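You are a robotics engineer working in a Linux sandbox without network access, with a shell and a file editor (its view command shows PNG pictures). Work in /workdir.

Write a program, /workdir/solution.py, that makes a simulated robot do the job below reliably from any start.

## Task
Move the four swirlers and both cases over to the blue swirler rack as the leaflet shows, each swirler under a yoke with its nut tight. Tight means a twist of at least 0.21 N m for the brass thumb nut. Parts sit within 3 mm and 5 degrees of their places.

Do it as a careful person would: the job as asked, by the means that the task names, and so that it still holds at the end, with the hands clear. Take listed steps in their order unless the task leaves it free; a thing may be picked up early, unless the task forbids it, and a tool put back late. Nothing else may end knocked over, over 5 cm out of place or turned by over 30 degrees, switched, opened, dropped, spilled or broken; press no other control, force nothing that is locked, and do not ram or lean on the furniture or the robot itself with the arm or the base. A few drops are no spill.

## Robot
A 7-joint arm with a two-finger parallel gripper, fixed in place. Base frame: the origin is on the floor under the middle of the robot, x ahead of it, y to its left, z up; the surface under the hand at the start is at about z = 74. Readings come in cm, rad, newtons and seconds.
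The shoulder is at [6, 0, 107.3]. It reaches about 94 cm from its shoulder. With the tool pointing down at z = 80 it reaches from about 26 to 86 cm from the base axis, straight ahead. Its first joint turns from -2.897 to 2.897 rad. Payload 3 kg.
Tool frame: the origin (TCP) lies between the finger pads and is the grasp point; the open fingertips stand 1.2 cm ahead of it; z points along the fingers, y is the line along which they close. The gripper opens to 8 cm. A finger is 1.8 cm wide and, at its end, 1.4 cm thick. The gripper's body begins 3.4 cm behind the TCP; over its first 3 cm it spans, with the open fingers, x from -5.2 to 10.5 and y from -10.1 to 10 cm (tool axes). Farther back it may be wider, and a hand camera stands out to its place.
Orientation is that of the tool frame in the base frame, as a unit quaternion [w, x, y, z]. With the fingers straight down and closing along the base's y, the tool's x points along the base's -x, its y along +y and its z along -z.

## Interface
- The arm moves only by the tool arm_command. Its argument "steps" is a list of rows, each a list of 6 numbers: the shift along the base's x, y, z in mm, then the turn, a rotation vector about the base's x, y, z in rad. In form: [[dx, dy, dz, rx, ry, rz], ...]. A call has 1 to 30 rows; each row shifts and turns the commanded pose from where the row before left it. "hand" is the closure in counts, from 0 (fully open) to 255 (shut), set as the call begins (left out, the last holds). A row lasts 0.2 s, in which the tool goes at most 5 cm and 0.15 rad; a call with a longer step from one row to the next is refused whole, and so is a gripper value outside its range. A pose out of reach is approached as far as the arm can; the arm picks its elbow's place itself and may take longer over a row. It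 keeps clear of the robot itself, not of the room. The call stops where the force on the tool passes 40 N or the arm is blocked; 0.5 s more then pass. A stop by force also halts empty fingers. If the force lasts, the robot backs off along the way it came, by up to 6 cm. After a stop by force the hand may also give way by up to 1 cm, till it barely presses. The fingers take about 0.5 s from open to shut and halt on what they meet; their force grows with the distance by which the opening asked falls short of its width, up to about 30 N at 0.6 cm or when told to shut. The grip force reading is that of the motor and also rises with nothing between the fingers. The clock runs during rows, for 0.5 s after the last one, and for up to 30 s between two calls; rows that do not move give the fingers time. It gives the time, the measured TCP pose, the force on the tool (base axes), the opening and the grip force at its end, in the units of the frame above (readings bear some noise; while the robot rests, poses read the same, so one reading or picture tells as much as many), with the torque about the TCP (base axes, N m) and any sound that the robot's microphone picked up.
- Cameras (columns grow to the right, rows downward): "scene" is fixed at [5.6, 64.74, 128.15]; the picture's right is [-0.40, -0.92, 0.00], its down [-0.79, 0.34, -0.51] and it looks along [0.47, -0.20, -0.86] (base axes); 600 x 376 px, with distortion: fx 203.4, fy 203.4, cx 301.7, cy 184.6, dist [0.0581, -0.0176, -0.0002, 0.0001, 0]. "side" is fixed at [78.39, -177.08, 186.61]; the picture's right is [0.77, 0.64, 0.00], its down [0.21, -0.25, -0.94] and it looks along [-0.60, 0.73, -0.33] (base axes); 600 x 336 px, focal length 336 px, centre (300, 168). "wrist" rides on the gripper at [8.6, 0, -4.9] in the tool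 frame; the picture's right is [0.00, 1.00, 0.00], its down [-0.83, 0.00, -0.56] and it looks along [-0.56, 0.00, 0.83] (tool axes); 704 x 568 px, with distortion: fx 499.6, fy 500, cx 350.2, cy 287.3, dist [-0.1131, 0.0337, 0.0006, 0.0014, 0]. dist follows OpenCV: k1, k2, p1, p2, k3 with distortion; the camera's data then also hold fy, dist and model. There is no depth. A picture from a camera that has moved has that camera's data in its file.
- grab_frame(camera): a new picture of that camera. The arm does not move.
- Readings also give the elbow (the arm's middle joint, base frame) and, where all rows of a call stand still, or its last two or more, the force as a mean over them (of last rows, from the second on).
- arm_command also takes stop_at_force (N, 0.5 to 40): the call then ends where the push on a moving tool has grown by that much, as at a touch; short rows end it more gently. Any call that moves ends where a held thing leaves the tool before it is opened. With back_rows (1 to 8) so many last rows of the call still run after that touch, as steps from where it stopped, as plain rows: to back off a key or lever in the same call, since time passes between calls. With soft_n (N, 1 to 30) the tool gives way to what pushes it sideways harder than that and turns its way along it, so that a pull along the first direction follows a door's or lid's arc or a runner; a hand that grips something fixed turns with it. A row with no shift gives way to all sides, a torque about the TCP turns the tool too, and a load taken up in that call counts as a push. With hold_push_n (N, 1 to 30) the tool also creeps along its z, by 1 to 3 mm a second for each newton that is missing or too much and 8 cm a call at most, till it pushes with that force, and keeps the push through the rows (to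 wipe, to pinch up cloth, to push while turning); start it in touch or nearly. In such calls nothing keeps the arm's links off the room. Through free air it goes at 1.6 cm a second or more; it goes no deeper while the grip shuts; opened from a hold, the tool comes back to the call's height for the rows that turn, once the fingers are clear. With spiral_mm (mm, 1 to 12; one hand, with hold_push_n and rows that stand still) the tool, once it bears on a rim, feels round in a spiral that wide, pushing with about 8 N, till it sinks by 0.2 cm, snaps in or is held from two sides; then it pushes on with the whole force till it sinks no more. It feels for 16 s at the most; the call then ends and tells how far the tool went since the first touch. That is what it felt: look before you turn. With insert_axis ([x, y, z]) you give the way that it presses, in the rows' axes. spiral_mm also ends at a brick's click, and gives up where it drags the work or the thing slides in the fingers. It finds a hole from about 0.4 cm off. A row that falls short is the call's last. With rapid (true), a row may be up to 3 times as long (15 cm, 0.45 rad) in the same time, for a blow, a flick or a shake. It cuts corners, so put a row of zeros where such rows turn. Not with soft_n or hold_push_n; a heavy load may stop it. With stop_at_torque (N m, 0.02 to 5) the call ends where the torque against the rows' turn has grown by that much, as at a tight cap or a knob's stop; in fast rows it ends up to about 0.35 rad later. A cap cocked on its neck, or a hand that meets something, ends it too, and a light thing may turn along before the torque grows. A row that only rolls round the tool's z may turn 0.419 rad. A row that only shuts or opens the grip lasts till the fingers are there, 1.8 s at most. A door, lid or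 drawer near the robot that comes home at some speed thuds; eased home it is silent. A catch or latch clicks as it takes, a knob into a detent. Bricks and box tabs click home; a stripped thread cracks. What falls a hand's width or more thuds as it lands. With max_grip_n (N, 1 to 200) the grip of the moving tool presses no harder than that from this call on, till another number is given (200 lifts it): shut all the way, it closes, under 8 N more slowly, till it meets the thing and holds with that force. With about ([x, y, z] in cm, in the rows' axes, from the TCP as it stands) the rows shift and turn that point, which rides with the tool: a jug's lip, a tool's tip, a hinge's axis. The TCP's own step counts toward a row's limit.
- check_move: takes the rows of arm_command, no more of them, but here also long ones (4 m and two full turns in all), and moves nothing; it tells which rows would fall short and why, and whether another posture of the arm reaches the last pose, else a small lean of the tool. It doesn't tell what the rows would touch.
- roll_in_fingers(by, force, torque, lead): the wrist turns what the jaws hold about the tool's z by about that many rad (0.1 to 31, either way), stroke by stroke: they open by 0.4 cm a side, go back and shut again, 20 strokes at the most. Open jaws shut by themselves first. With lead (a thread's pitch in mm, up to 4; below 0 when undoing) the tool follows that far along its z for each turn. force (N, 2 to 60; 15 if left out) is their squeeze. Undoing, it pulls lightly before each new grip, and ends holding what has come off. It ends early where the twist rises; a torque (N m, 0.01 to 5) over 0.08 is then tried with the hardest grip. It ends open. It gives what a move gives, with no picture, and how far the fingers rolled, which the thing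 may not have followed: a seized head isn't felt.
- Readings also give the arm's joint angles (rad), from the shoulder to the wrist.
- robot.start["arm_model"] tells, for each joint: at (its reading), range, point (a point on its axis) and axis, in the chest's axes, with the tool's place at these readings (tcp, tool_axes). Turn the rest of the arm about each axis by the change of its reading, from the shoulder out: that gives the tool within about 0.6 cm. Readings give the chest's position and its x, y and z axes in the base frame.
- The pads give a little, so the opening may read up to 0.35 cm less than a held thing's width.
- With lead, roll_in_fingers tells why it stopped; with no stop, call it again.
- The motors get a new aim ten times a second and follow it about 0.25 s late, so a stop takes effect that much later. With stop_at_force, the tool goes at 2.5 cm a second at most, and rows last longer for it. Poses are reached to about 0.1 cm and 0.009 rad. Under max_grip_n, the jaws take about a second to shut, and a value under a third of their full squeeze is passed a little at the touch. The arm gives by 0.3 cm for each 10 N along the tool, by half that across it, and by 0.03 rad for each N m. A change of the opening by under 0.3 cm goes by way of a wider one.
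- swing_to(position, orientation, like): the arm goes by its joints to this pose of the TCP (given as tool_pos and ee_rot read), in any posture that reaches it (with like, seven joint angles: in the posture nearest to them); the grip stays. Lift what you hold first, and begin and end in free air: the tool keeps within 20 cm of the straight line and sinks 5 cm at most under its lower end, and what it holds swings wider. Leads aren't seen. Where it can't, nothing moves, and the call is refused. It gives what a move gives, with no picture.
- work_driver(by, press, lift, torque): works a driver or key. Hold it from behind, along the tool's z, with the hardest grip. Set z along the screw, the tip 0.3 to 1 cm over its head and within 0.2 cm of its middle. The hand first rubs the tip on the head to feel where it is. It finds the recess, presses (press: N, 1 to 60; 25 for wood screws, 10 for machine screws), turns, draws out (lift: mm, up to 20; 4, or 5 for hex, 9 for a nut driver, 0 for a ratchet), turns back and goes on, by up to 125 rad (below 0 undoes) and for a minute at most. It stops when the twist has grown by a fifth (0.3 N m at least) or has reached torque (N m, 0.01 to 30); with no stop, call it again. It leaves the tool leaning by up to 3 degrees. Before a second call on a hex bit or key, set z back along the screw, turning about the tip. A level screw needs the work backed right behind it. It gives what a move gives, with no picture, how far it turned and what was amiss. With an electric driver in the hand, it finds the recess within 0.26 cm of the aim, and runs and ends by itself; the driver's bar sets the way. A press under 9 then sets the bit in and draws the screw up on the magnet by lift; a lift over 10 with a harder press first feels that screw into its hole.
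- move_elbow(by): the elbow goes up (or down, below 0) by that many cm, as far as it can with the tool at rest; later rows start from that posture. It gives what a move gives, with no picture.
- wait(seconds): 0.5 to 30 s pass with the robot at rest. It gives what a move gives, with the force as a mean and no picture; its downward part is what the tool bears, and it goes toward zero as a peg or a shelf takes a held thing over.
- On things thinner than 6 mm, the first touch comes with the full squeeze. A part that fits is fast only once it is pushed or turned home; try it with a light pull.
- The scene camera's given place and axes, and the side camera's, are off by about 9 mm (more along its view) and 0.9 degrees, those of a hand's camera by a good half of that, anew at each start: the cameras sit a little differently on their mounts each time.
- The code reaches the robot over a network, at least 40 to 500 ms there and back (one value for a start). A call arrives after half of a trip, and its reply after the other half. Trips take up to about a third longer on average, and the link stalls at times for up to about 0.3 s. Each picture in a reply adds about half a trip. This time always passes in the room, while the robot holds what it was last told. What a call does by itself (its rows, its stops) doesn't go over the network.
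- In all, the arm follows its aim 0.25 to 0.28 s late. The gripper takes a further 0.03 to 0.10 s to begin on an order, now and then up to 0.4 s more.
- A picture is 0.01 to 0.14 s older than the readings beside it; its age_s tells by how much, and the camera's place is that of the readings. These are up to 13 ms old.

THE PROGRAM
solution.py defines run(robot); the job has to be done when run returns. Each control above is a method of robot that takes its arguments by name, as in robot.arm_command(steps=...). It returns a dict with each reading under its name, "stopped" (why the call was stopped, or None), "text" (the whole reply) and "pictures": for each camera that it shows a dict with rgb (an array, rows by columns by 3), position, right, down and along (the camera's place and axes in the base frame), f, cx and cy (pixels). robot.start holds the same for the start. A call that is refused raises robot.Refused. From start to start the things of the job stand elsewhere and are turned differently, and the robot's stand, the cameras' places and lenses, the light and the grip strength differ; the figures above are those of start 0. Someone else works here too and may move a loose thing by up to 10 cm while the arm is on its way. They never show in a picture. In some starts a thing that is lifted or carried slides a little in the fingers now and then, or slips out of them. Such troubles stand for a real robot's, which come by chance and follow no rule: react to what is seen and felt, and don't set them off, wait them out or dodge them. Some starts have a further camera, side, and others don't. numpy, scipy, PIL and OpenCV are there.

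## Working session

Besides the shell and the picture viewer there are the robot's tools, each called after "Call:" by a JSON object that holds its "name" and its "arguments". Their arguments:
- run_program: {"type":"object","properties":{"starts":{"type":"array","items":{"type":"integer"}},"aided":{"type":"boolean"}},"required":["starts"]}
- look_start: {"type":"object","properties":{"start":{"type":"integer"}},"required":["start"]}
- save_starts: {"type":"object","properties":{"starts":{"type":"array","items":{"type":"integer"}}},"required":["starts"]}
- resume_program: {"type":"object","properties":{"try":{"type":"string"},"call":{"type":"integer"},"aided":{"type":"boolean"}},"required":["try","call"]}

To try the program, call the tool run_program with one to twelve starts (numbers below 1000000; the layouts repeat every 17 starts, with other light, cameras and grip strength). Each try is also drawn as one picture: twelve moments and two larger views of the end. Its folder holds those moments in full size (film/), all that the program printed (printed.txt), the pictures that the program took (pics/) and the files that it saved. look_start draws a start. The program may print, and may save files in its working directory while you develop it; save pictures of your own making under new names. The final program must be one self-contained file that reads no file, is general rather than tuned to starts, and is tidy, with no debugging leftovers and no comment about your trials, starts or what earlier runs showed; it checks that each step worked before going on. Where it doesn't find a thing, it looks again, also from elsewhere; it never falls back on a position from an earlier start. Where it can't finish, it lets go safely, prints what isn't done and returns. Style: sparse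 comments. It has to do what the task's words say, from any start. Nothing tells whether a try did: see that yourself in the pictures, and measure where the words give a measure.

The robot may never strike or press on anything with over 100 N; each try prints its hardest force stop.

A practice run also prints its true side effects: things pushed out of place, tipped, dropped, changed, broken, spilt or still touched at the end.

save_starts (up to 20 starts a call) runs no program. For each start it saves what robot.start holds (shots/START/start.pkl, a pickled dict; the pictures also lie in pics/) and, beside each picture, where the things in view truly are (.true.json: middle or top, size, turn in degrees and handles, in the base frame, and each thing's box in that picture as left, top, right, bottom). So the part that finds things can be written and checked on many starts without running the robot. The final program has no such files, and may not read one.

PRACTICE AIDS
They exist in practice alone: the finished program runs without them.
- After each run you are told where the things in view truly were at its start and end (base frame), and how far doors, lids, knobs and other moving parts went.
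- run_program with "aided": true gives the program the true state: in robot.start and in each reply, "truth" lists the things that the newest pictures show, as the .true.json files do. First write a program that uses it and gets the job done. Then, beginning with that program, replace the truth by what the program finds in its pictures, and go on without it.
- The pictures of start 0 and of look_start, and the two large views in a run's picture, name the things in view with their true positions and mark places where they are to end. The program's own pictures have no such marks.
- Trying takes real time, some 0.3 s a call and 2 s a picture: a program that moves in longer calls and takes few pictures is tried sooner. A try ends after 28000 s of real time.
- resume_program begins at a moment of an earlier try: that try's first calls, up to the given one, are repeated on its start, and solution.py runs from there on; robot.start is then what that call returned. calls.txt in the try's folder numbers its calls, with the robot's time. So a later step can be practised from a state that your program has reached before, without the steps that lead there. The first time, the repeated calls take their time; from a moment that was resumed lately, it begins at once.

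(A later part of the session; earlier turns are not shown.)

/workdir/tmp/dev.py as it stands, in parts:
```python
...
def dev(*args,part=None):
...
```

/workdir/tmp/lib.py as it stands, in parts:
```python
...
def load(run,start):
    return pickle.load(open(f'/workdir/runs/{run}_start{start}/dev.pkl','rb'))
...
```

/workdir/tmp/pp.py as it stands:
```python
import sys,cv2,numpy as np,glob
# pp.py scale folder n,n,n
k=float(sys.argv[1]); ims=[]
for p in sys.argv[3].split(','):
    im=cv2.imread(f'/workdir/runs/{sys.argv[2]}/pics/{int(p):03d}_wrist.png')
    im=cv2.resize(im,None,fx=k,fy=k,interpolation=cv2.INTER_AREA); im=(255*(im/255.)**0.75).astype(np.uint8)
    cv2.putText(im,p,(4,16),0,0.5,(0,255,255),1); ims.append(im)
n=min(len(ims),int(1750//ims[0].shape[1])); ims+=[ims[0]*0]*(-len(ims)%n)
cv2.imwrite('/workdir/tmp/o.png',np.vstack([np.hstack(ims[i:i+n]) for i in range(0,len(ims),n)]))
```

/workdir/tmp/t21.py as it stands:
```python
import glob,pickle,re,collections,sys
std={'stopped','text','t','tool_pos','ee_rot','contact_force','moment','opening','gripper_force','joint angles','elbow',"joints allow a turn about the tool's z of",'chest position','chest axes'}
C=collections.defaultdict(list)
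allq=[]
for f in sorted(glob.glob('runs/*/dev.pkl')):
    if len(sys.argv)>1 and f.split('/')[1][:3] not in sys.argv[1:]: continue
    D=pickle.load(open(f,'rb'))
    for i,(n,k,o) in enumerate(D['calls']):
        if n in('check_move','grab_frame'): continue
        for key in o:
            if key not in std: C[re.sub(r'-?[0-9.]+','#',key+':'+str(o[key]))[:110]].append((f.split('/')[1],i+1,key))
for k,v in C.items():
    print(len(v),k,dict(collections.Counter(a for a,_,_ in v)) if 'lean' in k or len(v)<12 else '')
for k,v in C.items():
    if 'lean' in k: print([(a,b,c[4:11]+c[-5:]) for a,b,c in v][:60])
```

```bash
cd /workdir && cat src/f_job.py
```

```text
# ---------------------------------------------------------------- the job

# How far each part travels from first meeting its seat until it is home.
DEPTHS = {"swirler": 1.0, "yoke": 3.2, "nut": STUD_Z - THREAD_Z, "pin case": 1.0, "target case": 1.0}
# Views of the rack: x of the point looked at, yaw, lean, distance. Views of the table: x, y, lean.
RACK_VIEWS = ((6, 0, -0.25, 21), (4, 0.8, 0, 22), (-2, 0.5, 0.45, 24), (2, -0.3, 0.45, 24), (-4, -0.8, 0.1, 22),
              (-6, 0, -0.25, 21))
TABLE_VIEWS = ((-35, 3, 0), (-33, -9, 0.3), (0, -10, 0.3), (29, -9, 0.3), (33, 3, 0))
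# Views round a spot: yaw, lean.
SPOT_VIEWS = ((0, 0.5), (1.3, 0), (0, -0.15), (-1.3, 0), (-0.7, 0.25), (0.7, 0.25), (2.2, 0.15))
# The hand's swing to either side on a nut, and the twists to try on it in N m, all over the 0.21 asked for.
SWING, TWISTS = 0.6, (0.32, 0.32, 0.3, 0.28, 0.26, 0.25, 0.24, 0.23)


def facing(point, yaw, lean, distance):
    """The tool pose from which the hand camera looks at a point."""
    T = tool_pose((0, 0, 0), yaw, (0, lean))
    return nudged(T, point - apply(T, CAMERA + distance * np.array([-0.5, 0, 0.866])))


class Job:
    def __init__(self, robot):
        self.robot, self.arm = robot, Arm(robot)
        self.mount, self.scene = np.eye(4), None
        self.part = self.grip = self.held = None

    @property
    def ahead(self):
        return yaw_of(self.scene.rack.T) + QUARTER

    def look(self):
        picture = self.robot.grab_frame(camera="wrist")["pictures"]["wrist"]
        shot = Shot(picture, self.mount, self.arm.tool, self.arm.opening)
        if self.scene:
            self.scene.note(shot)
        return shot

    def dropped(self):
        """Whether the held part is gone; it then counts as lost, somewhere below the hand."""
        part = self.part
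        if not part or self.arm.opening > 0.6:
            return False
        part.T, part.score, self.part = self.arm.tool @ self.held, 0.0, None
        part.T[2, 3] -= part.points[:, 2].min() - self.scene.z
        return True

    def check(self, stopped):
        """Raises Trouble if the held part is gone or a move was cut short."""
        if self.dropped():
            raise Trouble("a part slipped out of the fingers")
        if stopped:
            raise Trouble(stopped.split(": ")[-1].split(";")[0])

    def way_to(self, goal, opening=None):
        if not self.part:
            return route(self.scene, self.arm.aim, goal, opening)
        load = apply(self.held, self.part.shape.creases[::2, 0])
        least = clear_above(apply(self.arm.aim, load), self.arm.aim) - 0.2
        lifts = [nudged(self.arm.aim, (least + more) * UP) for more in range(5)]
        free = gaps(np.array([apply(T, load) for T in lifts]), self.scene.bodies(self.part)) > 0.5
        way = route(self.scene, lifts[free.argmax()], goal, self.arm.opening, load, self.part)
        return way and [lifts[free.argmax()]] + way

    def go(self, goal, opening=None, **options):
        way = self.way_to(goal, opening)
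        if way is None or not self.arm.reaches(*way):
            raise Trouble("there is no clear way for the arm")
        options.update({"speed": 16} if self.part else {"hand": closure(opening)})
        for stage in stages(self.scene, [self.arm.aim] + way):
            self.mind_forearm(stage[0])
            self.check(self.arm.move(*stage, **options))

    def mind_forearm(self, goal):
        """Raises the elbow while the forearm would have less room on the way to a goal than was planned."""
        tools = np.array(path(self.arm.aim, goal)[1])
        usual = posture(tools)[2]
        planned = min(link_room(self.scene, tools, likely_twists(tools)).min(), 2)
        for _ in range(8):
            gap = link_room(self.scene, tools, [usual + self.arm.twist - usual[0]]).min()
            if gap > planned - 0.3 or not self.arm.raise_elbow():
                return
            dev("elbow", planned, gap, usual[0], self.arm.twist)

    def gets_to(self, goal, opening=None):
        with suppress(Trouble):
            self.go(goal, opening)
            return True
        return False

    def home(self, roll=0.0, height=34, lean=0.0):
        front = bearing(apply(self.scene.rack.T, (0, -8, 0)))
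        return from_polar(45, front, self.scene.z + height, 0, 0, lean) @ level(yaw=-roll)

    def rest(self):
        """Takes the empty hand up in front of the rack, as upright as the arm's posture allows."""
        for _ in range(10):
            stands = itertools.product((0, to_polar(self.arm.aim)[3]), ((34, 0), (24, -0.35), (24, -0.6)))
            if any(self.gets_to(self.home(roll, *stand), self.arm.opening) for roll, stand in stands):
                return
            if self.arm.tool[2, 3] > self.scene.z + 20:
                return
            self.arm.move(nudged(self.arm.aim, 4 * UP), stop_at_force=8)
        raise Trouble("the hand could not be raised")

    def relax(self):
        """Gives a cramped arm its usual posture again."""
        if self.arm.cramped:
            dev("relax", self.arm.reading["joint angles"])
            self.rest()
            dev("raised", self.arm.reading["joint angles"], to_polar(self.arm.tool))
            self.arm.swing(self.home())
            dev("relaxed", self.arm.reading["joint angles"], self.arm.reading["stopped"])

    def visit(self, views):
        """Pictures from those of the views that can be reached."""
        for view in views:
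            while spare_reach([view])[0] < 0.5 and to_polar(view)[0] > 50:
                view = from_polar(*to_polar(view) - np.eye(6)[0])
            if spare_reach([view])[0] > 0 and np.min(room(self.scene, [view], 8)) > 1.5:
                self.relax()
                if self.gets_to(view, 8):
                    yield self.look()

    # ------------------------------------------------------------ finding things

    def find_rack(self):
        guesses = [guess for picture in self.robot.start["pictures"].values() for guess in rack_guesses(Shot(picture))]
        stands = [(np.clip(norm(place[:2] - SHOULDER[:2]) - 7, 32, 52), bearing(place))
                  for _, place in sorted(guesses, key=lambda guess: -guess[0])[:2]]
        for radius, around in stands + [(38, around) for around in (0, 0.4, 0.8, 1.2, 1.6, -0.4, -0.8, -1.2, -1.6)]:
            self.check(self.arm.move(from_polar(radius, around, TABLE_Z + 28, 0, 0, 0), arc=True, hand=0))
            shots = [self.look()]
            rack = match_rack(shots[0], TABLE_Z, 0.6)
            if rack is None:
                continue
            for x, yaw, lean, distance in RACK_VIEWS:
                view = facing(apply(rack, (x, 0, 2.75)), yaw_of(rack) + QUARTER + yaw, lean, distance)
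                self.check(self.arm.move(view))
                shots.append(self.look())
            if found := calibrate(shots, rack):
                self.mount, self.scene = found[0], Scene(found[1], shots)
                return
            self.check(self.arm.move(nudged(self.arm.aim, 12 * UP)))
        raise Trouble("the rack was not found, or not seen well enough")

    def table_views(self, yaw=0.0):
        return [tool_pose(apply(self.scene.frame, (x + 15 * yaw, y - 2, 29)), self.ahead + yaw, (0, lean))
                for x, y, lean in TABLE_VIEWS]

    def survey(self):
        shots = list(self.visit(self.table_views()))
        for shot, kind in itertools.product(shots, COUNTS):
            self.scene.discover(shot, kind)
        for shot in shots:
            self.scene.discover_pots(shot)
        for kind in COUNTS:
            self.seek(kind)

    def circle(self, spot):
        """Looks from all sides at a spot near which missing parts may lie."""
        shots = []
        for shot in self.visit(facing(spot, bearing(spot) + yaw, lean, 27) for yaw, lean in SPOT_VIEWS):
            shots.append(shot)
            if len(shots) == 3:
                self.scene.review(shots, spot)
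            if len(shots) >= 3:
                for kind in filter(self.scene.missing, COUNTS):
                    self.scene.locate(shots, kind, spot)
                for seen, kind in itertools.product(shots if len(shots) == 3 else [shot], COUNTS):
                    if self.scene.missing(kind):
                        self.scene.discover(seen, kind)
                if not any(map(self.scene.missing, COUNTS)):
                    return

    def seek(self, kind):
        """Looks for missing parts of a kind: where they last were, then all over the table."""
        def leads():
            yield from [part.middle for part in scene.parts if part.kind == kind and not part.score]
            for yaw in (0.5, -0.5):
                patches = []
                for shot in self.visit(view for view in self.table_views(yaw) if scene.missing(kind)):
                    scene.discover(shot, kind)
                    dev("seek", kind, scene.missing(kind))
                    unexplained = np.float32(scene.evidence(shot, kind) > 0.5)
                    patches += spots(shot, unexplained, SHAPES[kind], scene.frame, FIELD)
                yield from [spot for _, spot in sorted(patches, key=lambda patch: -patch[0])[:2]]

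        scene = self.scene
        for spot in leads():
            if scene.missing(kind):
                self.circle(spot)

    def spot(self, part):
        """Tells whether a part and those round it still lie where they did, as far as they can be seen."""
        shot, before = self.look(), part.points
        if self.scene.exposed(part, self.arm.tool) > 0.5:
            self.scene.track(shot, part)
        gone = [other for other in self.scene.neighbours(part) if self.scene.gone(shot, other)]
        dev("spot", self.scene.exposed(part, self.arm.tool), part.score, norm(part.points - before, axis=1).max(), *["GONE " + other.kind for other in gone], part=part)
        return part.score > 0 and norm(part.points - before, axis=1).max() < 0.6 and not gone

    # ------------------------------------------------------------ handling parts

    def approach(self, part, tool, opening):
        """Brings the fingers to just over a part; tool is their goal in the part's frame."""
        def look_from(stand, **options):
            self.go(stand, opening, **options)
            if not self.spot(part):
                raise Trouble(f"the {part.kind} or a part beside it is not where it was")

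        view = lookout(self.scene, part, above(part, part.T @ tool), opening)
        if view is not None:
            look_from(view)
        look_from(above(part, part.T @ tool), stop_at_force=8)
        self.mind_forearm(part.T @ tool)

    def take(self, part, grip):
        self.approach(part, grip.tool, grip.opening)
        top = self.arm.aim
        stopped = self.arm.creep(part.T @ grip.tool, 0.3, stop_at_force=6)
        if not stopped:
            self.arm.grip(0)
        dev("closed", self.arm.opening, self.arm.reading["gripper_force"], self.arm.reading["contact_force"])
        if stopped or abs(self.arm.opening - grip.width + 0.1) > 0.35:
            self.arm.grip(grip.opening)
            self.arm.move(top)
            part.score = 0.0
            raise Trouble(f"the fingers missed the {part.kind}")
        self.part, self.grip = part, grip
        self.held = nudged(grip.held, apply(inv(self.arm.tool), self.arm.aim[:3, 3]) * [1, 0, 1])
        self.gauge(CLOSING)

    def gauge(self, spread):
        """Measures how the held part sits in the fingers; returns how far it has moved in them."""
        shot, part = self.look(), self.part
        part.T = shot.tool @ self.held
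        before = part.points
        self.scene.track_held(shot, part, spread)
        self.held = inv(shot.tool) @ part.T
        dev("gauge", part.score, norm(part.points - before, axis=1).max(), part=part)
        return norm(part.points - before, axis=1).max()

    def put(self, base, place, depth):
        """Lowers the held part to its place in the frame of the body base, and lets go of it."""
        def over(height):
            return nudged(base.T @ place @ inv(self.held), height * UP)

        def height():
            return self.arm.tool[2, 3] - over(0)[2, 3]

        self.go(over(max(depth + 0.9, 1.3)))
        for _ in range(3):
            for _ in range(3):
                if self.gauge(SLIDING) < 0.3:
                    break
                self.check(self.arm.move(over(depth + 0.9), speed=6))
            self.check(self.arm.creep(over(depth + 0.3), 0.12))
            self.arm.creep(over(-0.35), 0.15, stop_at_force=5)
            dev("lowered", height(), (self.arm.tool - over(0))[:2, 3], self.arm.reading["contact_force"])
            for options in ({}, {"spiral_mm": 3}, {"spiral_mm": 4})[int(height() > depth - 0.1):]:
                self.check(None)
                if height() > 0.25 and depth:
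                    self.arm.press(**options)
                    dev("felt", options, height(), (self.arm.tool - over(0))[:2, 3], self.arm.reading["contact_force"])
            self.check(None)
            if height() < 0.25 or not depth:
                return self.release()
            self.check(self.arm.creep(nudged(self.arm.tool, (depth + 0.9 - height()) * UP), 0.4))
        raise Trouble(f"the {self.part.kind} would not go home")

    def release(self):
        part, self.part = self.part, None
        part.T = self.arm.tool @ self.held
        part.score = SURE if tilt_of(part.T) < 0.1 else 0.0
        self.arm.creep(self.arm.tool)
        self.arm.grip(self.grip.width + 0.8)
        self.check(self.arm.creep(above(part, self.arm.aim), 0.5))

    def draw_out(self, part):
        """Slides a part out of a corner under one fingertip; tells whether there was a way to try it."""
        for tool, shift in slides(self.scene, part):
            if self.arm.reaches(tool) and self.way_to(nudged(tool, UP), 8):
                break
        else:
            return False
        dev("draw", strain(self.scene, tool, 8, 1.5, part), to_polar(tool), shift)
        tool = inv(part.T) @ tool
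        self.approach(part, tool, 8)
        if self.arm.creep(nudged(part.T @ tool, -0.5 * UP), 0.1, stop_at_force=3):
            dev("pressed", (self.arm.tool - part.T @ tool)[:3, 3], self.arm.reading["contact_force"])
            self.arm.press()
            self.arm.creep(nudged(self.arm.aim, shift), 0.3, hold_push_n=5, insert_axis=[0, 0, -1])
            dev("drawn", self.arm.reading["contact_force"], self.arm.reading["stopped"])
            part.T = nudged(part.T, shift)
        self.check(self.arm.creep(nudged(self.arm.aim, 1.3 * UP), 0.4))
        self.spot(part)
        return True

    def make_room(self, part):
        """Moves the nearest of the other loose parts away from a part, if they are what is in the way."""
        others, cleared = self.scene.neighbours(part), copy.copy(self.scene)
        cleared.parts = [other for other in self.scene.parts if other not in others]
        if plans(cleared, part, [], cleared.clearings(part)) or cleared.stands(part) and any(slides(cleared, part)):
            for other in sorted(others, key=lambda other: apart(other.T, part.T)):
                cost, grip, end = self.plan(other, [], part)
                if cost < np.inf:
                    self.take(other, grip)
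                    return self.put(Body(None, end), np.eye(4), 0)
        raise Trouble(f"the {part.kind} is out of the hand's reach")

    def plan(self, part, goals, shun=None):
        for cost, grip, end in plans(self.scene, part, goals, self.scene.clearings(part, shun))[:8]:
            tool = part.T @ grip.tool
            if self.arm.reaches(tool, end @ inv(grip.held)) and self.way_to(above(part, tool), grip.opening):
                return cost, grip, end
        return np.inf, None, None

    def choose(self, goals):
        """The part that is easiest to move next, with the cost, grip and end of the move."""
        best = None
        parts = [part for kind in goals for part in self.scene.loose(kind)]
        fallen = [part for part in parts if not self.scene.stands(part)]
        for part in sorted(fallen or parts, key=lambda part: norm(part.middle - SHOULDER)):
            plan = (part, *self.plan(part, turns_of(part.kind, self.scene.rack.T @ goals[part.kind])))
            best = min(best or plan, plan, key=lambda plan: plan[1])
            if best[1] < 1:
                break
        if best is None:
            raise Trouble(f"no further {' or '.join(goals)} was found")
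        dev("plan", best[1], best[2] and to_polar(best[0].T @ best[2].tool), best[2] and best[2].width, part=best[0])
        return best

    def confirm(self, part, place):
        """Looks whether a part is in its place on the rack."""
        at = apply(self.scene.rack.T @ place, part.shape.middle)
        for shot in self.visit(facing(at, self.ahead + yaw, 0, 17) for yaw in (0, 0.5, -0.5)):
            if self.scene.in_place(shot, part, place):
                return
        part.score = 0.0
        raise Trouble(f"the {part.kind} is not seen in its place")

    def advance(self, goals):
        """Makes one move toward one of the goals; returns the part if that has brought it to its place."""
        for kind, place in goals.items():
            self.seek(kind)
            for part in self.scene.loose(kind):
                if Body(part.shape, self.scene.rack.T @ place).distance(part.points).max() < 0.25:
                    return part
        self.relax()
        part, cost, grip, end = self.choose(goals)
        if cost > (3.2 if self.scene.stands(part) and part.kind != "swirler" else 12) and self.draw_out(part):
            return None
        if grip is None:
            return self.make_room(part)
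        place = inv(self.scene.rack.T) @ end
        self.take(part, grip)
        if apart(place, goals[part.kind]) > 0.1:
            return self.put(Body(None, end), np.eye(4), 0)
        self.put(self.scene.rack, place, DEPTHS[part.kind])
        return part

    def bring(self, goals):
        """Brings one part to the place on the rack that goals gives for its kind."""
        troubles = []
        for _ in range(25):
            try:
                if part := self.advance(goals):
                    self.confirm(part, goals[part.kind])
                    return part
            except Trouble as trouble:
                dev("TROUBLE", str(trouble))
                troubles.append(str(trouble))
                if troubles.count(str(trouble)) > 3:
                    raise
                spot = np.r_[self.arm.tool[:2, 3], self.scene.z + 2]
                with suppress(Trouble):
                    self.put_aside()
                    if not any(map(self.scene.missing, goals)):
                        self.circle(spot)
        raise Trouble(f"no {' or '.join(goals)} could be brought to its place")

    def put_aside(self):
        """Sets down what the fingers hold: on a free spot of the table if there is a way to one."""
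        if not self.part:
            return
        self.held = self.grip.held
        for ends in stopovers(self.part, self.scene.clearings(self.part)) + [self.grip.origin]:
            cost, end = best_end(self.scene, self.part, self.grip, ends)
            if cost < np.inf and self.gets_to(nudged(end @ inv(self.held), 3 * UP)) or not self.part:
                break
        if self.part and not self.dropped():
            drop = apply(self.arm.aim @ self.held, self.part.shape.creases[:, 0])[:, 2].min() - self.scene.z
            self.arm.creep(nudged(self.arm.aim, -drop * UP), 0.3, stop_at_force=10)
            self.release()

    def tighten(self, nut, x):
        """Runs a nut down its stud, stroke by stroke, and twists it tight."""
        def at(swing, z=7.0):
            return tool_pose(apply(self.scene.rack.T, (x, POST_Y, z)), self.ahead + swing)

        def stroke(step, torque):
            arm.follow([arm.aim] + between(arm.aim, at(SWING), span(0, 1, 1 / 3)[1:]), hand=closure(3.6))
            if step < 0.1:
                arm.grip(0)
            stopped = arm.follow([at(-swing) for swing in span(-SWING, SWING, step)], hand=255, stop_at_torque=torque)
            dev("stroke" if step > 0.1 else "twist", torque, to_polar(arm.tool)[3] - to_polar(at(SWING))[3], arm.opening, arm.reading["moment"][2], arm.force, stopped and stopped[:50])
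            if abs(arm.opening - 2.7) > 0.35:
                raise Trouble("the nut is not between the fingers")
            return "torque" in (stopped or "")

        arm = self.arm
        self.go(at(SWING, 10), 3.8)
        try:
            self.check(arm.creep(at(SWING), 0.35, stop_at_force=6))
            seated = any(stroke(0.4, 0.12) for _ in range(60))
            if not (seated and any(stroke(0.045, twist) for twist in TWISTS)):
                raise Trouble("the nut did not come tight")
        finally:
            arm.grip(3.8)
            arm.creep(nudged(arm.aim, 3 * UP), 0.6)
        self.confirm(nut, level(x, POST_Y, YOKE_Z))

    def fasten(self, x):
        """Puts a nut on a stud and tightens it."""
        nut = self.bring({"nut": level(x, POST_Y, THREAD_Z)})
        try:
            self.tighten(nut, x)
        except Trouble as trouble:
            dev("TROUBLE", str(trouble))
            self.overview()
            self.tighten(nut, x)

    def overview(self):
        views = (facing(apply(self.scene.rack.T, (x, 0, 4)), self.ahead, 0.15, 26) for x in (-8, 8))
        return list(self.visit(views))

    def inspect(self):
        """Looks whether every part has stayed in its place."""
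        shots = self.overview()
        for part in self.scene.parts:
            place = part.place
            if not any(self.scene.in_place(shot, part, place) for shot in shots):
                self.confirm(part, place)

    def steps(self):
        """The leaflet's steps in their order, each with its name."""
        def case():
            del pockets[self.bring(pockets).kind]

        pockets = {kind: level(x, 0, PLATE_Z, QUARTER) for kind, x in POCKETS.items()}
        seats = list(enumerate(SEATS, 1))
        return ([("finding the rack", self.find_rack), ("finding the parts", self.survey)]
                + [(f"swirler {n}", partial(self.bring, {"swirler": level(x, 0, PLATE_Z)})) for n, x in seats]
                + [(f"yoke {n}", partial(self.bring, {"yoke": level(x, 0, POST_Z, QUARTER)})) for n, x in seats]
                + [(f"nut {n}", partial(self.fasten, x)) for n, x in seats]
                + [("case 1", case), ("case 2", case), ("the last check", self.inspect)])

    def withdraw(self):
        """Lets go, and takes the hand up and away from the work."""
        if self.scene:
            self.put_aside()
            self.rest()


def run(robot):
    job = Job(robot)
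    steps = job.steps()
    try:
        while steps:
            steps[0][1]()
            del steps[0]
    except (Trouble, robot.Refused) as trouble:
        print(f"Stopped: {trouble}. Not done: {', '.join(name for name, _ in steps)}.")
    else:
        print("All parts are in their places and the nuts are tight.")
    try:
        job.withdraw()
    except (Trouble, robot.Refused) as trouble:
        print(f"The hand is not clear of the work: {trouble}.")
```

```bash
cd /workdir && cat src/c_arm.py; ls runs/034_start118; grep -n -i "force" runs/034_start118/calls.txt | grep -v stop_at | head; cat runs/034_start118/printed.txt | tail -5; python3 tmp/t21.py 034 | tail -30
```

```text
# ---------------------------------------------------------------- the arm

GIVE = np.array([0.015, 0.015, 0.03])


def tool_pose(at, yaw, lean=(0, 0)):
    """Fingers down and the hand camera looking toward yaw, then leant about the hand's own x and y."""
    return level(*at, yaw) @ pose(turn=(*lean, 0)) @ DOWN


def to_polar(T):
    """Radius, bearing, height, roll and lean of a tool pose; the roll is within the wrist's range."""
    upright = T @ DOWN
    yaw, around = yaw_of(upright), bearing(T[:3, 3])
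    lean = Rotation.from_matrix((level(yaw=-yaw) @ upright)[:3, :3]).as_rotvec()
    return np.array([norm(T[:2, 3] - SHOULDER[:2]), around, T[2, 3], wrap(yaw - around - 0.78) + 0.78, *lean[:2]])


def from_polar(radius, around, z, roll, *lean):
    return tool_pose((SHOULDER[0] + radius * np.cos(around), radius * np.sin(around), z), around + roll, lean)


def between(A, B, shares, arc=False):
    a, b = to_polar(A), to_polar(B)
    poses = [from_polar(*(a + share * (b - a))) for share in shares]
    for T, share in zip(() if arc else poses, shares):
        T[:3, 3] = A[:3, 3] + share * (B[:3, 3] - A[:3, 3])
    return poses


def rows_through(poses):
    return [np.r_[10 * (B[:3, 3] - A[:3, 3]), turn_between(A, B)].round(5).tolist()
            for A, B in zip(poses, poses[1:])]


def last_joint(tools, forearms):
    """The last joint's angle at each tool pose, for a forearm that points a given way."""
    back = -(forearms[:, None] @ tools[:, :3, :3])[:, 0]
    return np.arctan2(-back[:, 1], back[:, 0])


def closure(width):
    return int(np.clip(round(255 * (1 - width / 8)), 0, 255))


class Arm:
    """Moves the tool and keeps track of its commanded pose, the aim."""

    def __init__(self, robot):
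        self.robot, self.reading = robot, robot.start
        self.aim = self.tool

    @property
    def tool(self):
        w, x, y, z = self.reading["ee_rot"]
        return pose(self.reading["tool_pos"], Rotation.from_quat([x, y, z, w]).as_rotvec())

    @property
    def opening(self):
        return self.reading["opening"]

    @property
    def force(self):
        return np.array(self.reading["contact_force"])

    def follow(self, poses, **options):
        """Runs one row for each pose; returns why it was stopped, or None."""
        for i in range(0, len(poses), 30):
            way = [self.aim] + poses[i:i + 30]
            self.reading = self.robot.arm_command(steps=rows_through(way), **options)
            self.aim, stopped = way[-1], self.reading["stopped"]
            if not stopped and "out of reach" in self.reading["text"]:
                stopped = "the arm is at the end of its reach"
            if not stopped and "leant on" in self.reading["text"]:
                stopped = "the arm has touched something"
            if stopped:
                self.aim = self.tool
                if "row's line" in stopped:
                    line = [T for A, B in zip(way, way[1:]) for T in between(A, B, span(0, 1, 0.05))]
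                    self.aim = min(line, key=lambda T: norm(T[:3, 3] - self.reading["tool_pos"]))
                return stopped
            if "hold_push_n" in options:
                self.aim = nudged(self.tool, -GIVE * self.force)
        return None

    def move(self, *goals, speed=22.0, arc=False, **options):
        """Goes through the goals, easing in and out of each."""
        poses = [self.aim]
        for goal in goals:
            fine = np.array(rows_through(between(poses[-1], goal, span(0, 1, 0.1), arc)))
            rows = max(norm(fine[:, :3], axis=1).max() / (0.2 * speed), norm(fine[:, 3:], axis=1).max() / 0.014)
            steps = [0.5] + [1.0] * int(np.ceil(max(rows - 1.2, 0))) + [0.55, 0.15]
            poses += between(poses[-1], goal, np.cumsum(steps) / sum(steps), arc)
        return self.follow(poses[1:], **options)

    def creep(self, goal, step=0.2, **options):
        rows = max(2, int(np.ceil(norm(goal[:3, 3] - self.aim[:3, 3]) / step)),
                   int(np.ceil(norm(turn_between(self.aim, goal)) / 0.05)))
        stopped = self.follow(between(self.aim, goal, np.arange(1, rows + 1) / rows), **options)
        if not stopped and norm(self.force) < 2.5:
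            drift = (self.tool - self.aim)[:3, 3]
            self.aim = nudged(self.aim, drift * (0.15 if norm(drift) < 0.25 else 0.8))
        return stopped

    def grip(self, width):
        self.follow([self.aim], hand=closure(width))

    def press(self, **options):
        self.follow([self.aim] * 6, hold_push_n=6, insert_axis=[0, 0, -1], **options)

    @property
    def cramped(self):
        joints = self.reading["joint angles"]
        return abs(joints[2]) > 1.1 or abs(joints[4]) > 1.8 or joints[5] < -0.55

    @property
    def twist(self):
        """How far the wrist is turned about the tool's axis, out of the arm's plane."""
        tools = self.tool[None]
        return wrap(self.reading["joint angles"][6] - last_joint(tools, tools[:, :3, 3] - SHOULDER)[0])

    def raise_elbow(self):
        """Tells whether the elbow could go any higher."""
        twist = self.twist
        with suppress(self.robot.Refused):
            self.reading = self.robot.move_elbow(by=5)
        return abs(self.twist - twist) > 0.015

    def swing(self, goal):
        """Goes to a pose by the joints, into the usual posture with the elbow up, if that can be done."""
        radius, around, _, roll, *_ = to_polar(goal)
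        turn = np.roll(Rotation.from_matrix(goal[:3, :3]).as_quat(), 1)
        with suppress(self.robot.Refused):
            self.reading = self.robot.swing_to(position=goal[:3, 3].tolist(), orientation=turn.tolist(),
                                               like=[around, 0.035 * (radius - 52), 0, 2.2, 0, 1.0, -roll])
            self.aim = self.tool

    def reaches(self, *goals):
        poses = [self.aim]
        for goal in goals:
            poses += between(poses[-1], goal, span(0, 1, 1 / min(10, 30 // len(goals)))[1:])
        try:
            return "fall short" not in self.robot.check_move(steps=rows_through(poses))["text"]
        except self.robot.Refused:
            return False
calls.txt
dev.pkl
dev.txt
film
film.png
pics
printed.txt
solution.py
Stopped: the nut is out of the hand's reach. Not done: nut 2, nut 3, nut 4.
128 mean force:[#, #, #] 
4 stopped in row #:the held thing left the tool; the commanded pose is now the measured one {'034_start112': 3, '034_start118': 1}
36 stopped in row #:the force on the tool changed by as much as was asked; the commanded pose now lies on the row 
10 the tool went since the first touch:[#, #, #] {'034_start112': 4, '034_start118': 2, '034_start121': 4}
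9 stopped in row #:it sank and bears again, or is held from two sides; the commanded pose is now the measured on {'034_start112': 3, '034_start118': 2, '034_start121': 4}
4 out of reach, approached as far as the arm can:row # {'034_start112': 4}
77 stops so far:#, the hardest at # N 
1 stopped in row #:the force on the tool passed its limit at # N (the readings are from after the stop); the com {'034_start118': 1}
```

```bash
cd /workdir && cat tmp/x_dn.py; cat tmp/calls.py; cat tmp/v.sh; cat tmp/t21.py
```

```text
_put = Job.put
_rg = np.random.default_rng()
def put(self, base, place, depth):
    done = self.__dict__.setdefault("done", set())
    if self.part.kind == "nut" and depth and round(place[0, 3]) not in done:
        done.add(round(place[0, 3]))
        at = (np.sign(place[0, 3] + 5) * 17.2 + _rg.uniform(-0.5, 0.5), _rg.uniform(-2.5, 2.5), _rg.uniform(3.5, 6))
        T = place.copy(); T[:3, 3] = at
        if self.gets_to(base.T @ T @ inv(self.held)) or self.part and self.gets_to(nudged(base.T @ T @ inv(self.held), 2.5 * UP)):
            dev("DROP", at)
            self.arm.grip(5); self.arm.grip(0)
        self.check(None)
        if not self.part: raise Trouble("gone")
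    return _put(self, base, place, depth)
Job.put = put
_steps = Job.steps
Job.steps = lambda self: _steps(self)[:-3]
Job.tighten = lambda self, nut, x: None
import sys,pickle,numpy as np
np.set_printoptions(precision=2,suppress=True,linewidth=200)
D=pickle.load(open(f'/workdir/runs/{sys.argv[1]}_start{sys.argv[2]}/dev.pkl','rb'))
for i in range(int(sys.argv[3]),int(sys.argv[4])+1):
    n,k,o=D['calls'][i-1]; k=dict(k); st=np.array(k.pop('steps',[[0]*6]))
    if n in('grab_frame','check_move'): print(i,n); continue
    print(i,len(st),st.sum(0),k,'t',o['t'],o['tool_pos'],'F',o['contact_force'],'M',o['moment'],'op',o['opening'],o['gripper_force'],(o['stopped'] or '')[8:60], o['joint angles'] if len(sys.argv)>5 else '')
#!/bin/bash
# view dev.txt compactly: v.sh run start [from] [to]
cut -c1-200 /workdir/runs/$1_start$2/dev.txt | grep -v ' stroke ' | sed 's/ truetilt 0//; s/ tilt 0//; s/; the commanded pose.*//; s/stopped in row/row/' | sed -n "${3:-1},${4:-400}p"
import glob,pickle,re,collections,sys
std={'stopped','text','t','tool_pos','ee_rot','contact_force','moment','opening','gripper_force','joint angles','elbow',"joints allow a turn about the tool's z of",'chest position','chest axes'}
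C=collections.defaultdict(list)
allq=[]
for f in sorted(glob.glob('runs/*/dev.pkl')):
    if len(sys.argv)>1 and f.split('/')[1][:3] not in sys.argv[1:]: continue
    D=pickle.load(open(f,'rb'))
    for i,(n,k,o) in enumerate(D['calls']):
        if n in('check_move','grab_frame'): continue
        for key in o:
            if key not in std: C[re.sub(r'-?[0-9.]+','#',key+':'+str(o[key]))[:110]].append((f.split('/')[1],i+1,key))
for k,v in C.items():
    print(len(v),k,dict(collections.Counter(a for a,_,_ in v)) if 'lean' in k or len(v)<12 else '')
for k,v in C.items():
    if 'lean' in k: print([(a,b,c[4:11]+c[-5:]) for a,b,c in v][:60])
```

```bash
cd /workdir && python3 - <<'E'
import pickle
D=pickle.load(open('runs/034_start118/dev.pkl','rb'))
for i,(n,k,o) in enumerate(D['calls']):
    if o.get('stopped') and 'passed its limit' in o['stopped']: print(i+1,o['stopped'])
print(len(D['calls']))
E
tmp/v.sh 034 118 | tail -40
```

```text
171 stopped in row 6: the force on the tool passed its limit at 40 N (the readings are from after the stop); the commanded pose is now the measured one
342
353s c226 p56 plan 0.17 [29.89 -0.17 75.50 0.17 0.00 0.10] 2.80 | nut [14.83 -19.30 0.80]
358s c229 p57 spot 1.00 0.94 0.02 | nut [14.82 -19.31 0.80] err [-0.09 -0.04 0.02]
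362s c232 p58 spot 1.00 0.95 0.02 | nut [14.82 -19.29 0.80] err [-0.06 -0.04 0.02]
365s c234 p58 closed 2.72 43.60 [-0.20 -0.60 -0.10]
365s c235 p59 gauge 0.95 0.06 | nut [14.99 -19.27 0.81] tilt 1 err [-0.05 -0.01 0.03] truetilt 1
369s c237 p59 DROP [16.80 2.15 5.53]
372s c239 p59 TROUBLE a part slipped out of the fingers
381s c248 p62 locate 3 0.96 | nut [16.88 2.10 2.31] err [-0.09 -0.03 0.03]
381s c249 p62 plan 5.19 [51.31 -0.14 77.92 -0.11 0.00 -0.00] 2.80 | nut [16.88 2.10 2.31]
401s c252 p63 spot 1.00 0.94 0.02 | nut [16.88 2.08 2.31] err [-0.11 -0.03 0.03]
404s c255 p64 spot 1.00 0.95 0.06 | nut [16.86 2.10 2.31] err [-0.08 -0.01 0.03]
408s c257 p64 closed 2.67 43.70 [0.50 -0.10 0.50]
408s c258 p65 gauge 0.94 0.03 | nut [16.99 2.08 2.32] err [-0.00 -0.04 0.04]
412s c261 p66 gauge 0.92 0.05 | nut [10.20 5.28 8.70] err [-0.10 -0.06 0.02] truetilt 1
416s c263 p66 lowered 0.06 [0.03 -0.01] [-0.50 4.40 -1.80]
422s c269 p67 confirm 0.92 0.04 | nut [10.21 5.24 7.00] err [-0.03 -0.06 0.02]
422s c270 p67 plan 0.06 [50.41 -0.36 75.42 -0.43 -0.00 -0.00] 2.80 | nut [27.45 -1.53 0.80]
425s c273 p68 spot 1.00 0.93 0.04 | nut [27.41 -1.53 0.80] err [0.00 -0.07 0.02]
429s c276 p69 spot 1.00 0.93 0.01 | nut [27.40 -1.53 0.80] err [-0.00 -0.05 0.02]
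433s c278 p69 closed 2.65 44.30 [0.30 -1.60 -0.50]
433s c279 p70 gauge 0.93 0.09 | nut [27.46 -1.52 0.82] tilt 1 err [0.00 -0.11 0.04]
438s c281 p70 DROP [16.80 -0.37 4.81]
440s c283 p70 TROUBLE a part slipped out of the fingers
449s c292 p73 locate 3 0.94 | nut [16.78 -0.60 2.31] err [-0.06 -0.05 0.03]
449s c293 p73 plan 2.92 [48.65 -0.15 77.92 0.94 -0.00 -0.00] 2.80 | nut [16.78 -0.60 2.31]
465s c296 p74 spot 1.00 0.92 0.02 | nut [16.78 -0.59 2.31] err [-0.05 -0.05 0.03]
468s c299 p75 spot 1.00 0.92 0.01 | nut [16.78 -0.59 2.31] err [-0.05 -0.06 0.03]
471s c301 p75 closed 2.61 43.40 [-0.40 -0.20 0.80]
471s c302 p76 gauge 0.99 0.02 | nut [16.71 -0.64 2.30] err [0.01 0.02 0.02]
478s c304 p76 NOTE row 15: the held thing left the tool
478s c304 p76 TROUBLE a part slipped out of the fingers
487s c313 p79 locate 3 0.74 | nut [17.33 10.41 1.52] tilt 90 err [-0.04 0.03 0.14] truetilt 90
487s c313 p79 plan inf None None | nut [17.33 10.41 1.52] tilt 90
487s c313 p79 TROUBLE the nut is out of the hand's reach
527s c322 p82 plan inf None None | nut [17.31 10.44 1.52] tilt 90
527s c322 p82 TROUBLE the nut is out of the hand's reach
569s c331 p85 plan inf None None | nut [17.31 10.40 1.52] tilt 90
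569s c331 p85 TROUBLE the nut is out of the hand's reach
612s c340 p88 plan inf None None | nut [17.31 10.40 1.52] tilt 90
612s c340 p88 TROUBLE the nut is out of the hand's reach
```

```bash
cd /workdir && python3 tmp/calls.py 034 118 160 178 j; tmp/v.sh 034 118 | grep -E ' c1[5-8][0-9] '
```

```text
160 check_move
161 5 [ 2.06  0.55 71.64 -0.    0.4  -0.  ] {'hand': 0} t 248.6 [54.68, 6.23, 88.83] F [-0.2, -0.6, 0.4] M [0.01, 0.06, -0.01] op 7.97 0.1  [0.354, 0.147, -0.222, 2.426, 0.058, 0.576, 0.082]
162 grab_frame
163 check_move
164 check_move
165 check_move
166 13 [-128.15   95.17  -53.22   -0.13    0.13    1.53] {'hand': 92} t 257.3 [41.98, 15.87, 83.3] F [-0.5, -0.8, -0.4] M [0.01, 0.02, -0.01] op 5.08 0.1  [0.463, 0.108, -0.028, 2.669, -0.387, 0.489, -0.74]
167 grab_frame
168 check_move
169 4 [ -0.1    0.02 -63.99   0.     0.    -0.  ] {'stop_at_force': 8, 'hand': 92} t 261.3 [41.94, 15.8, 76.97] F [1.0, -0.2, 0.2] M [-0.03, 0.03, 0.01] op 5.08 0.0  [0.489, 0.321, -0.08, 2.623, -0.513, 0.326, -0.621]
170 grab_frame
171 6 [  0.1   -0.16 -15.47   0.     0.     0.  ] {'stop_at_force': 6} t 263.9 [41.99, 15.83, 75.4] F [-0.8, 0.0, -0.4] M [-0.02, -0.03, -0.03] op 5.08 0.0 in row 6: the force on the tool passed its limit at  [0.501, 0.375, -0.096, 2.606, -0.538, 0.291, -0.595]
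172 1 [0. 0. 0. 0. 0. 0.] {'hand': 92} t 264.8 [41.99, 15.85, 75.38] F [0.4, 0.0, 0.0] M [0.01, 0.04, -0.02] op 5.08 0.4  [0.501, 0.377, -0.098, 2.604, -0.538, 0.29, -0.593]
173 3 [ 0.22  0.58 17.21  0.01 -0.    0.  ] {} t 266.2 [42.09, 15.81, 77.17] F [-0.1, -0.1, 0.4] M [0.02, 0.0, 0.02] op 5.08 0.0  [0.482, 0.316, -0.073, 2.621, -0.51, 0.333, -0.627]
174 check_move
175 14 [ 41.84  17.57 159.68  -0.24   0.16  -1.12] {'hand': 0} t 270.0 [46.14, 17.53, 93.12] F [0.3, 0.4, 0.5] M [-0.02, 0.03, 0.0] op 7.99 0.1  [0.459, 0.161, -0.049, 2.206, 0.007, 1.272, -0.005]
176 grab_frame
177 check_move
178 12 [-34.78 -66.83  -0.87   0.41  -0.23   1.3 ] {'hand': 0} t 273.6 [42.76, 10.94, 92.96] F [0.1, -0.1, -0.2] M [-0.01, 0.02, -0.02] op 7.99 0.0  [0.483, -0.251, -0.209, 2.763, -0.087, 0.62, -1.36]
225s c150 p39 gauge 0.76 0.07 | yoke [-38.56 19.53 0.51] err [0.00 0.02 0.03] dyaw -0.2
235s c154 p40 gauge 0.86 0.05 | yoke [3.25 0.00 9.05] err [-0.06 0.02 0.07] dyaw 0.1
243s c156 p40 lowered 0.05 [0.03 -0.08] [-0.70 -0.10 0.60]
249s c162 p41 confirm 0.88 0.08 | yoke [3.48 0.03 5.00] err [-0.04 -0.01 0.02] dyaw 0.0
249s c164 p41 plan 1.59 [39.37 0.42 75.57 1.12 0.00 0.20] 3.80 | yoke [-6.05 -12.72 0.50]
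257s c167 p42 spot 1.00 0.88 0.01 | yoke [-6.06 -12.72 0.50] err [-0.09 0.03 0.02] dyaw -0.2
261s c170 p43 spot 1.00 0.89 0.02 | yoke [-6.05 -12.71 0.50] err [-0.08 0.01 0.02] dyaw -0.2
264s c171 p43 NOTE row 6: the force on the tool passed its limit at 40 N (the readings are from after the stop)
264s c171 p43 closed 5.08 0.00 [-0.80 0.00 -0.40]
266s c173 p43 TROUBLE the fingers missed the yoke
279s c182 p46 locate 3 0.86 | yoke [-6.08 -12.74 0.50] err [-0.10 0.02 0.02] dyaw -0.2
279s c184 p46 plan 1.54 [39.34 0.42 75.57 1.12 -0.00 0.20] 3.80 | yoke [-6.08 -12.74 0.50]
290s c187 p47 spot 1.00 0.91 0.03 | yoke [-6.06 -12.72 0.50] err [-0.09 0.04 0.02] dyaw -0.2
```

```bash
cd /workdir && python3 - <<'E'
import pickle
D=pickle.load(open('runs/034_start118/dev.pkl','rb'))
for i in (170,171,172):
    n,k,o=D['calls'][i]
    print(i+1,n,{a:b for a,b in k.items()}); print({a:b for a,b in o.items() if a not in('pictures','truth')})
E
python3 tmp/calls.py 034 118 184 198 j; tmp/v.sh 034 118 | grep -E ' c1[89][0-9] '; python3 tmp/pp.py 1 034_start118 42,43,44
```

```text
171 arm_command {'steps': [[0.01638, -0.02732, -2.57853, 0.0, -0.0, 9e-05], [0.01638, -0.02732, -2.57853, -0.0, 0.0, 9e-05], [0.01638, -0.02732, -2.57853, -0.0, 0.0, 9e-05], [0.01638, -0.02732, -2.57853, -0.0, 0.0, 9e-05], [0.01638, -0.02732, -2.57853, -0.0, 0.0, 9e-05], [0.01638, -0.02732, -2.57853, -0.0, 0.0, 9e-05]], 'stop_at_force': 6}
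{'stopped': 'stopped in row 6: the force on the tool passed its limit at 40 N (the readings are from after the stop); the commanded pose is now the measured one', 'text': "t: 263.9\ntool_pos: [41.99, 15.83, 75.4]\nee_rot: [-0.074, -0.689, 0.718, -0.071]\ncontact_force: [-0.8, 0.0, -0.4]\nmoment: [-0.02, -0.03, -0.03]\nopening: 5.08\ngripper_force: 0.0\njoint angles: [0.501, 0.375, -0.096, 2.606, -0.538, 0.291, -0.595]\nelbow: [23.11, 8.36, 133.57]\njoints allow a turn about the tool's z of: [3.84, -3.491]\nchest position: [-0.01, 0.01, 107.3]\nchest axes: [[1.0, 0.0, 0.0], [0.0, 1.0, 0.0], [0.0, 0.0, 1.0]]\nstops so far: 1, the hardest at 40 N\nstopped in row 6: the force on the tool passed its limit at 40 N (the readings are from after the stop); the commanded pose is now the measured one", 't': 263.9, 'tool_pos': [41.99, 15.83, 75.4], 'ee_rot': [-0.074, -0.689, 0.718, -0.071], 'contact_force': [-0.8, 0.0, -0.4], 'moment': [-0.02, -0.03, -0.03], 'opening': 5.08, 'gripper_force': 0.0, 'joint angles': [0.501, 0.375, -0.096, 2.606, -0.538, 0.291, -0.595], 'elbow': [23.11, 8.36, 133.57], "joints allow a turn about the tool's z of": [3.84, -3.491], 'chest position': [-0.01, 0.01, 107.3], 'chest axes': [[1.0, 0.0, 0.0], [0.0, 1.0, 0.0], [0.0, 0.0, 1.0]], 'stops so far': '1, the hardest at 40 N', 'stopped in row 6': 'the force on the tool passed its limit at 40 N (the readings are from after the stop); the commanded pose is now the measured one'}
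172 arm_command {'steps': [[0.0, 0.0, 0.0, 0.0, 0.0, 0.0]], 'hand': 92}
{'stopped': None, 'text': "t: 264.8\ntool_pos: [41.99, 15.85, 75.38]\nee_rot: [-0.073, -0.689, 0.718, -0.07]\ncontact_force: [0.4, 0.0, 0.0]\nmean force: [-0.54, 0.12, 0.79]\nmoment: [0.01, 0.04, -0.02]\nopening: 5.08\ngripper_force: 0.4\njoint angles: [0.501, 0.377, -0.098, 2.604, -0.538, 0.29, -0.593]\nelbow: [23.26, 8.84, 133.76]\njoints allow a turn about the tool's z of: [3.84, -3.491]\nchest position: [-0.01, 0.01, 107.3]\nchest axes: [[1.0, 0.0, 0.0], [0.0, 1.0, 0.0], [0.0, 0.0, 1.0]]\nstops so far: 1, the hardest at 40 N", 't': 264.8, 'tool_pos': [41.99, 15.85, 75.38], 'ee_rot': [-0.073, -0.689, 0.718, -0.07], 'contact_force': [0.4, 0.0, 0.0], 'mean force': [-0.54, 0.12, 0.79], 'moment': [0.01, 0.04, -0.02], 'opening': 5.08, 'gripper_force': 0.4, 'joint angles': [0.501, 0.377, -0.098, 2.604, -0.538, 0.29, -0.593], 'elbow': [23.26, 8.84, 133.76], "joints allow a turn about the tool's z of": [3.84, -3.491], 'chest position': [-0.01, 0.01, 107.3], 'chest axes': [[1.0, 0.0, 0.0], [0.0, 1.0, 0.0], [0.0, 0.0, 1.0]], 'stops so far': '1, the hardest at 40 N'}
173 arm_command {'steps': [[0.09125, 0.24097, 7.17038, 0.00224, -0.0001, 0.00122], [0.10037, 0.26506, 7.88742, 0.00247, -0.0001, 0.00134], [0.02737, 0.07229, 2.15111, 0.00067, -3e-05, 0.00036]]}
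{'stopped': None, 'text': "t: 266.2\ntool_pos: [42.09, 15.81, 77.17]\nee_rot: [-0.072, -0.689, 0.718, -0.071]\ncontact_force: [-0.1, -0.1, 0.4]\nmoment: [0.02, 0.0, 0.02]\nopening: 5.08\ngripper_force: 0.0\njoint angles: [0.482, 0.316, -0.073, 2.621, -0.51, 0.333, -0.627]\nelbow: [21.97, 7.81, 134.53]\njoints allow a turn about the tool's z of: [3.84, -3.316]\nchest position: [-0.01, 0.0, 107.3]\nchest axes: [[1.0, 0.0, 0.0], [0.0, 1.0, 0.0001], [0.0, -0.0001, 1.0]]\nstops so far: 1, the hardest at 40 N", 't': 266.2, 'tool_pos': [42.09, 15.81, 77.17], 'ee_rot': [-0.072, -0.689, 0.718, -0.071], 'contact_force': [-0.1, -0.1, 0.4], 'moment': [0.02, 0.0, 0.02], 'opening': 5.08, 'gripper_force': 0.0, 'joint angles': [0.482, 0.316, -0.073, 2.621, -0.51, 0.333, -0.627], 'elbow': [21.97, 7.81, 134.53], "joints allow a turn about the tool's z of": [3.84, -3.316], 'chest position': [-0.01, 0.0, 107.3], 'chest axes': [[1.0, 0.0, 0.0], [0.0, 1.0, 0.0001], [0.0, -0.0001, 1.0]], 'stops so far': '1, the hardest at 40 N'}
184 check_move
185 check_move
186 20 [ 30.78 -37.32 -94.82  -0.05   0.15   2.42] {'hand': 92} t 290.4 [41.92, 15.79, 83.64] F [-0.3, -0.6, -0.8] M [0.01, 0.0, 0.0] op 5.09 0.1  [0.286, 0.096, 0.141, 2.674, -0.4, 0.496, -0.74]
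187 grab_frame
188 check_move
189 4 [  0.13   0.23 -63.99   0.     0.     0.  ] {'stop_at_force': 8, 'hand': 92} t 294.4 [41.92, 15.79, 77.18] F [0.1, 0.2, 0.2] M [-0.03, 0.02, 0.04] op 5.09 0.0  [0.379, 0.312, 0.014, 2.623, -0.567, 0.34, -0.59]
190 grab_frame
191 6 [  0.11   0.11 -15.47   0.     0.     0.  ] {'stop_at_force': 6} t 296.8 [41.93, 15.7, 75.54] F [0.6, 0.0, 0.0] M [0.03, -0.02, 0.0] op 5.09 0.0  [0.398, 0.37, -0.016, 2.604, -0.607, 0.302, -0.553]
192 1 [0. 0. 0. 0. 0. 0.] {'hand': 255} t 297.9 [41.94, 15.71, 75.56] F [-0.7, 0.6, 0.5] M [0.04, -0.04, 0.01] op 3.68 43.7  [0.398, 0.368, -0.016, 2.604, -0.607, 0.302, -0.553]
193 grab_frame
194 check_move
195 23 [125.87 -27.47  85.74  -0.01  -0.    -1.54] {} t 304.6 [54.4, 13.06, 84.08] F [-0.3, 0.1, -0.6] M [0.04, -0.03, 0.01] op 3.68 44.1  [0.264, 0.339, -0.009, 2.248, 0.065, 0.754, 0.211]
196 grab_frame
197 6 [ 0.6   0.5  -6.72 -0.    0.01  0.  ] {} t 306.9 [54.63, 13.14, 83.44] F [0.4, -0.3, -0.1] M [-0.02, 0.02, 0.01] op 3.68 43.8  [0.258, 0.361, -0.005, 2.232, 0.072, 0.75, 0.204]
198 26 [  0.04   0.06 -38.45   0.     0.     0.  ] {'stop_at_force': 5} t 312.7 [54.59, 13.22, 80.05] F [-0.2, -1.4, 0.6] M [-0.01, -0.06, 0.01] op 3.68 43.8 in row 26: the force on the tool changed by as much  [0.258, 0.442, -0.002, 2.22, 0.075, 0.691, 0.201]
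279s c182 p46 locate 3 0.86 | yoke [-6.08 -12.74 0.50] err [-0.10 0.02 0.02] dyaw -0.2
279s c184 p46 plan 1.54 [39.34 0.42 75.57 1.12 -0.00 0.20] 3.80 | yoke [-6.08 -12.74 0.50]
290s c187 p47 spot 1.00 0.91 0.03 | yoke [-6.06 -12.72 0.50] err [-0.09 0.04 0.02] dyaw -0.2
294s c190 p48 spot 1.00 0.89 0.02 | yoke [-6.07 -12.71 0.50] err [-0.08 0.05 0.02] dyaw -0.1
298s c192 p48 closed 3.68 43.70 [-0.70 0.60 0.50]
298s c193 p49 gauge 0.83 0.08 | yoke [-6.07 -12.83 0.52] tilt 1 err [0.00 -0.05 0.04] dyaw -0.1
305s c196 p50 gauge 0.83 0.17 | yoke [-3.27 -0.24 9.11] tilt 1 err [-0.01 -0.06 0.03] dyaw -0.2
313s c198 p50 lowered 0.08 [-0.07 0.04] [-0.20 -1.40 0.60][ WARN:0@0.008] global loadsave.cpp:275 findDecoder imread_('/workdir/runs/034_start118/pics/042_wrist.png'): can't open/read file: check file path/integrity
Traceback (most recent call last):
  File "/workdir/tmp/pp.py", line 6, in <module>
    im=cv2.resize(im,None,fx=k,fy=k,interpolation=cv2.INTER_AREA); im=(255*(im/255.)**0.75).astype(np.uint8)
cv2.error: OpenCV(4.12.0) /io/opencv/modules/imgproc/src/resize.cpp:4208: error: (-215:Assertion failed) !ssize.empty() in function 'resize'
```

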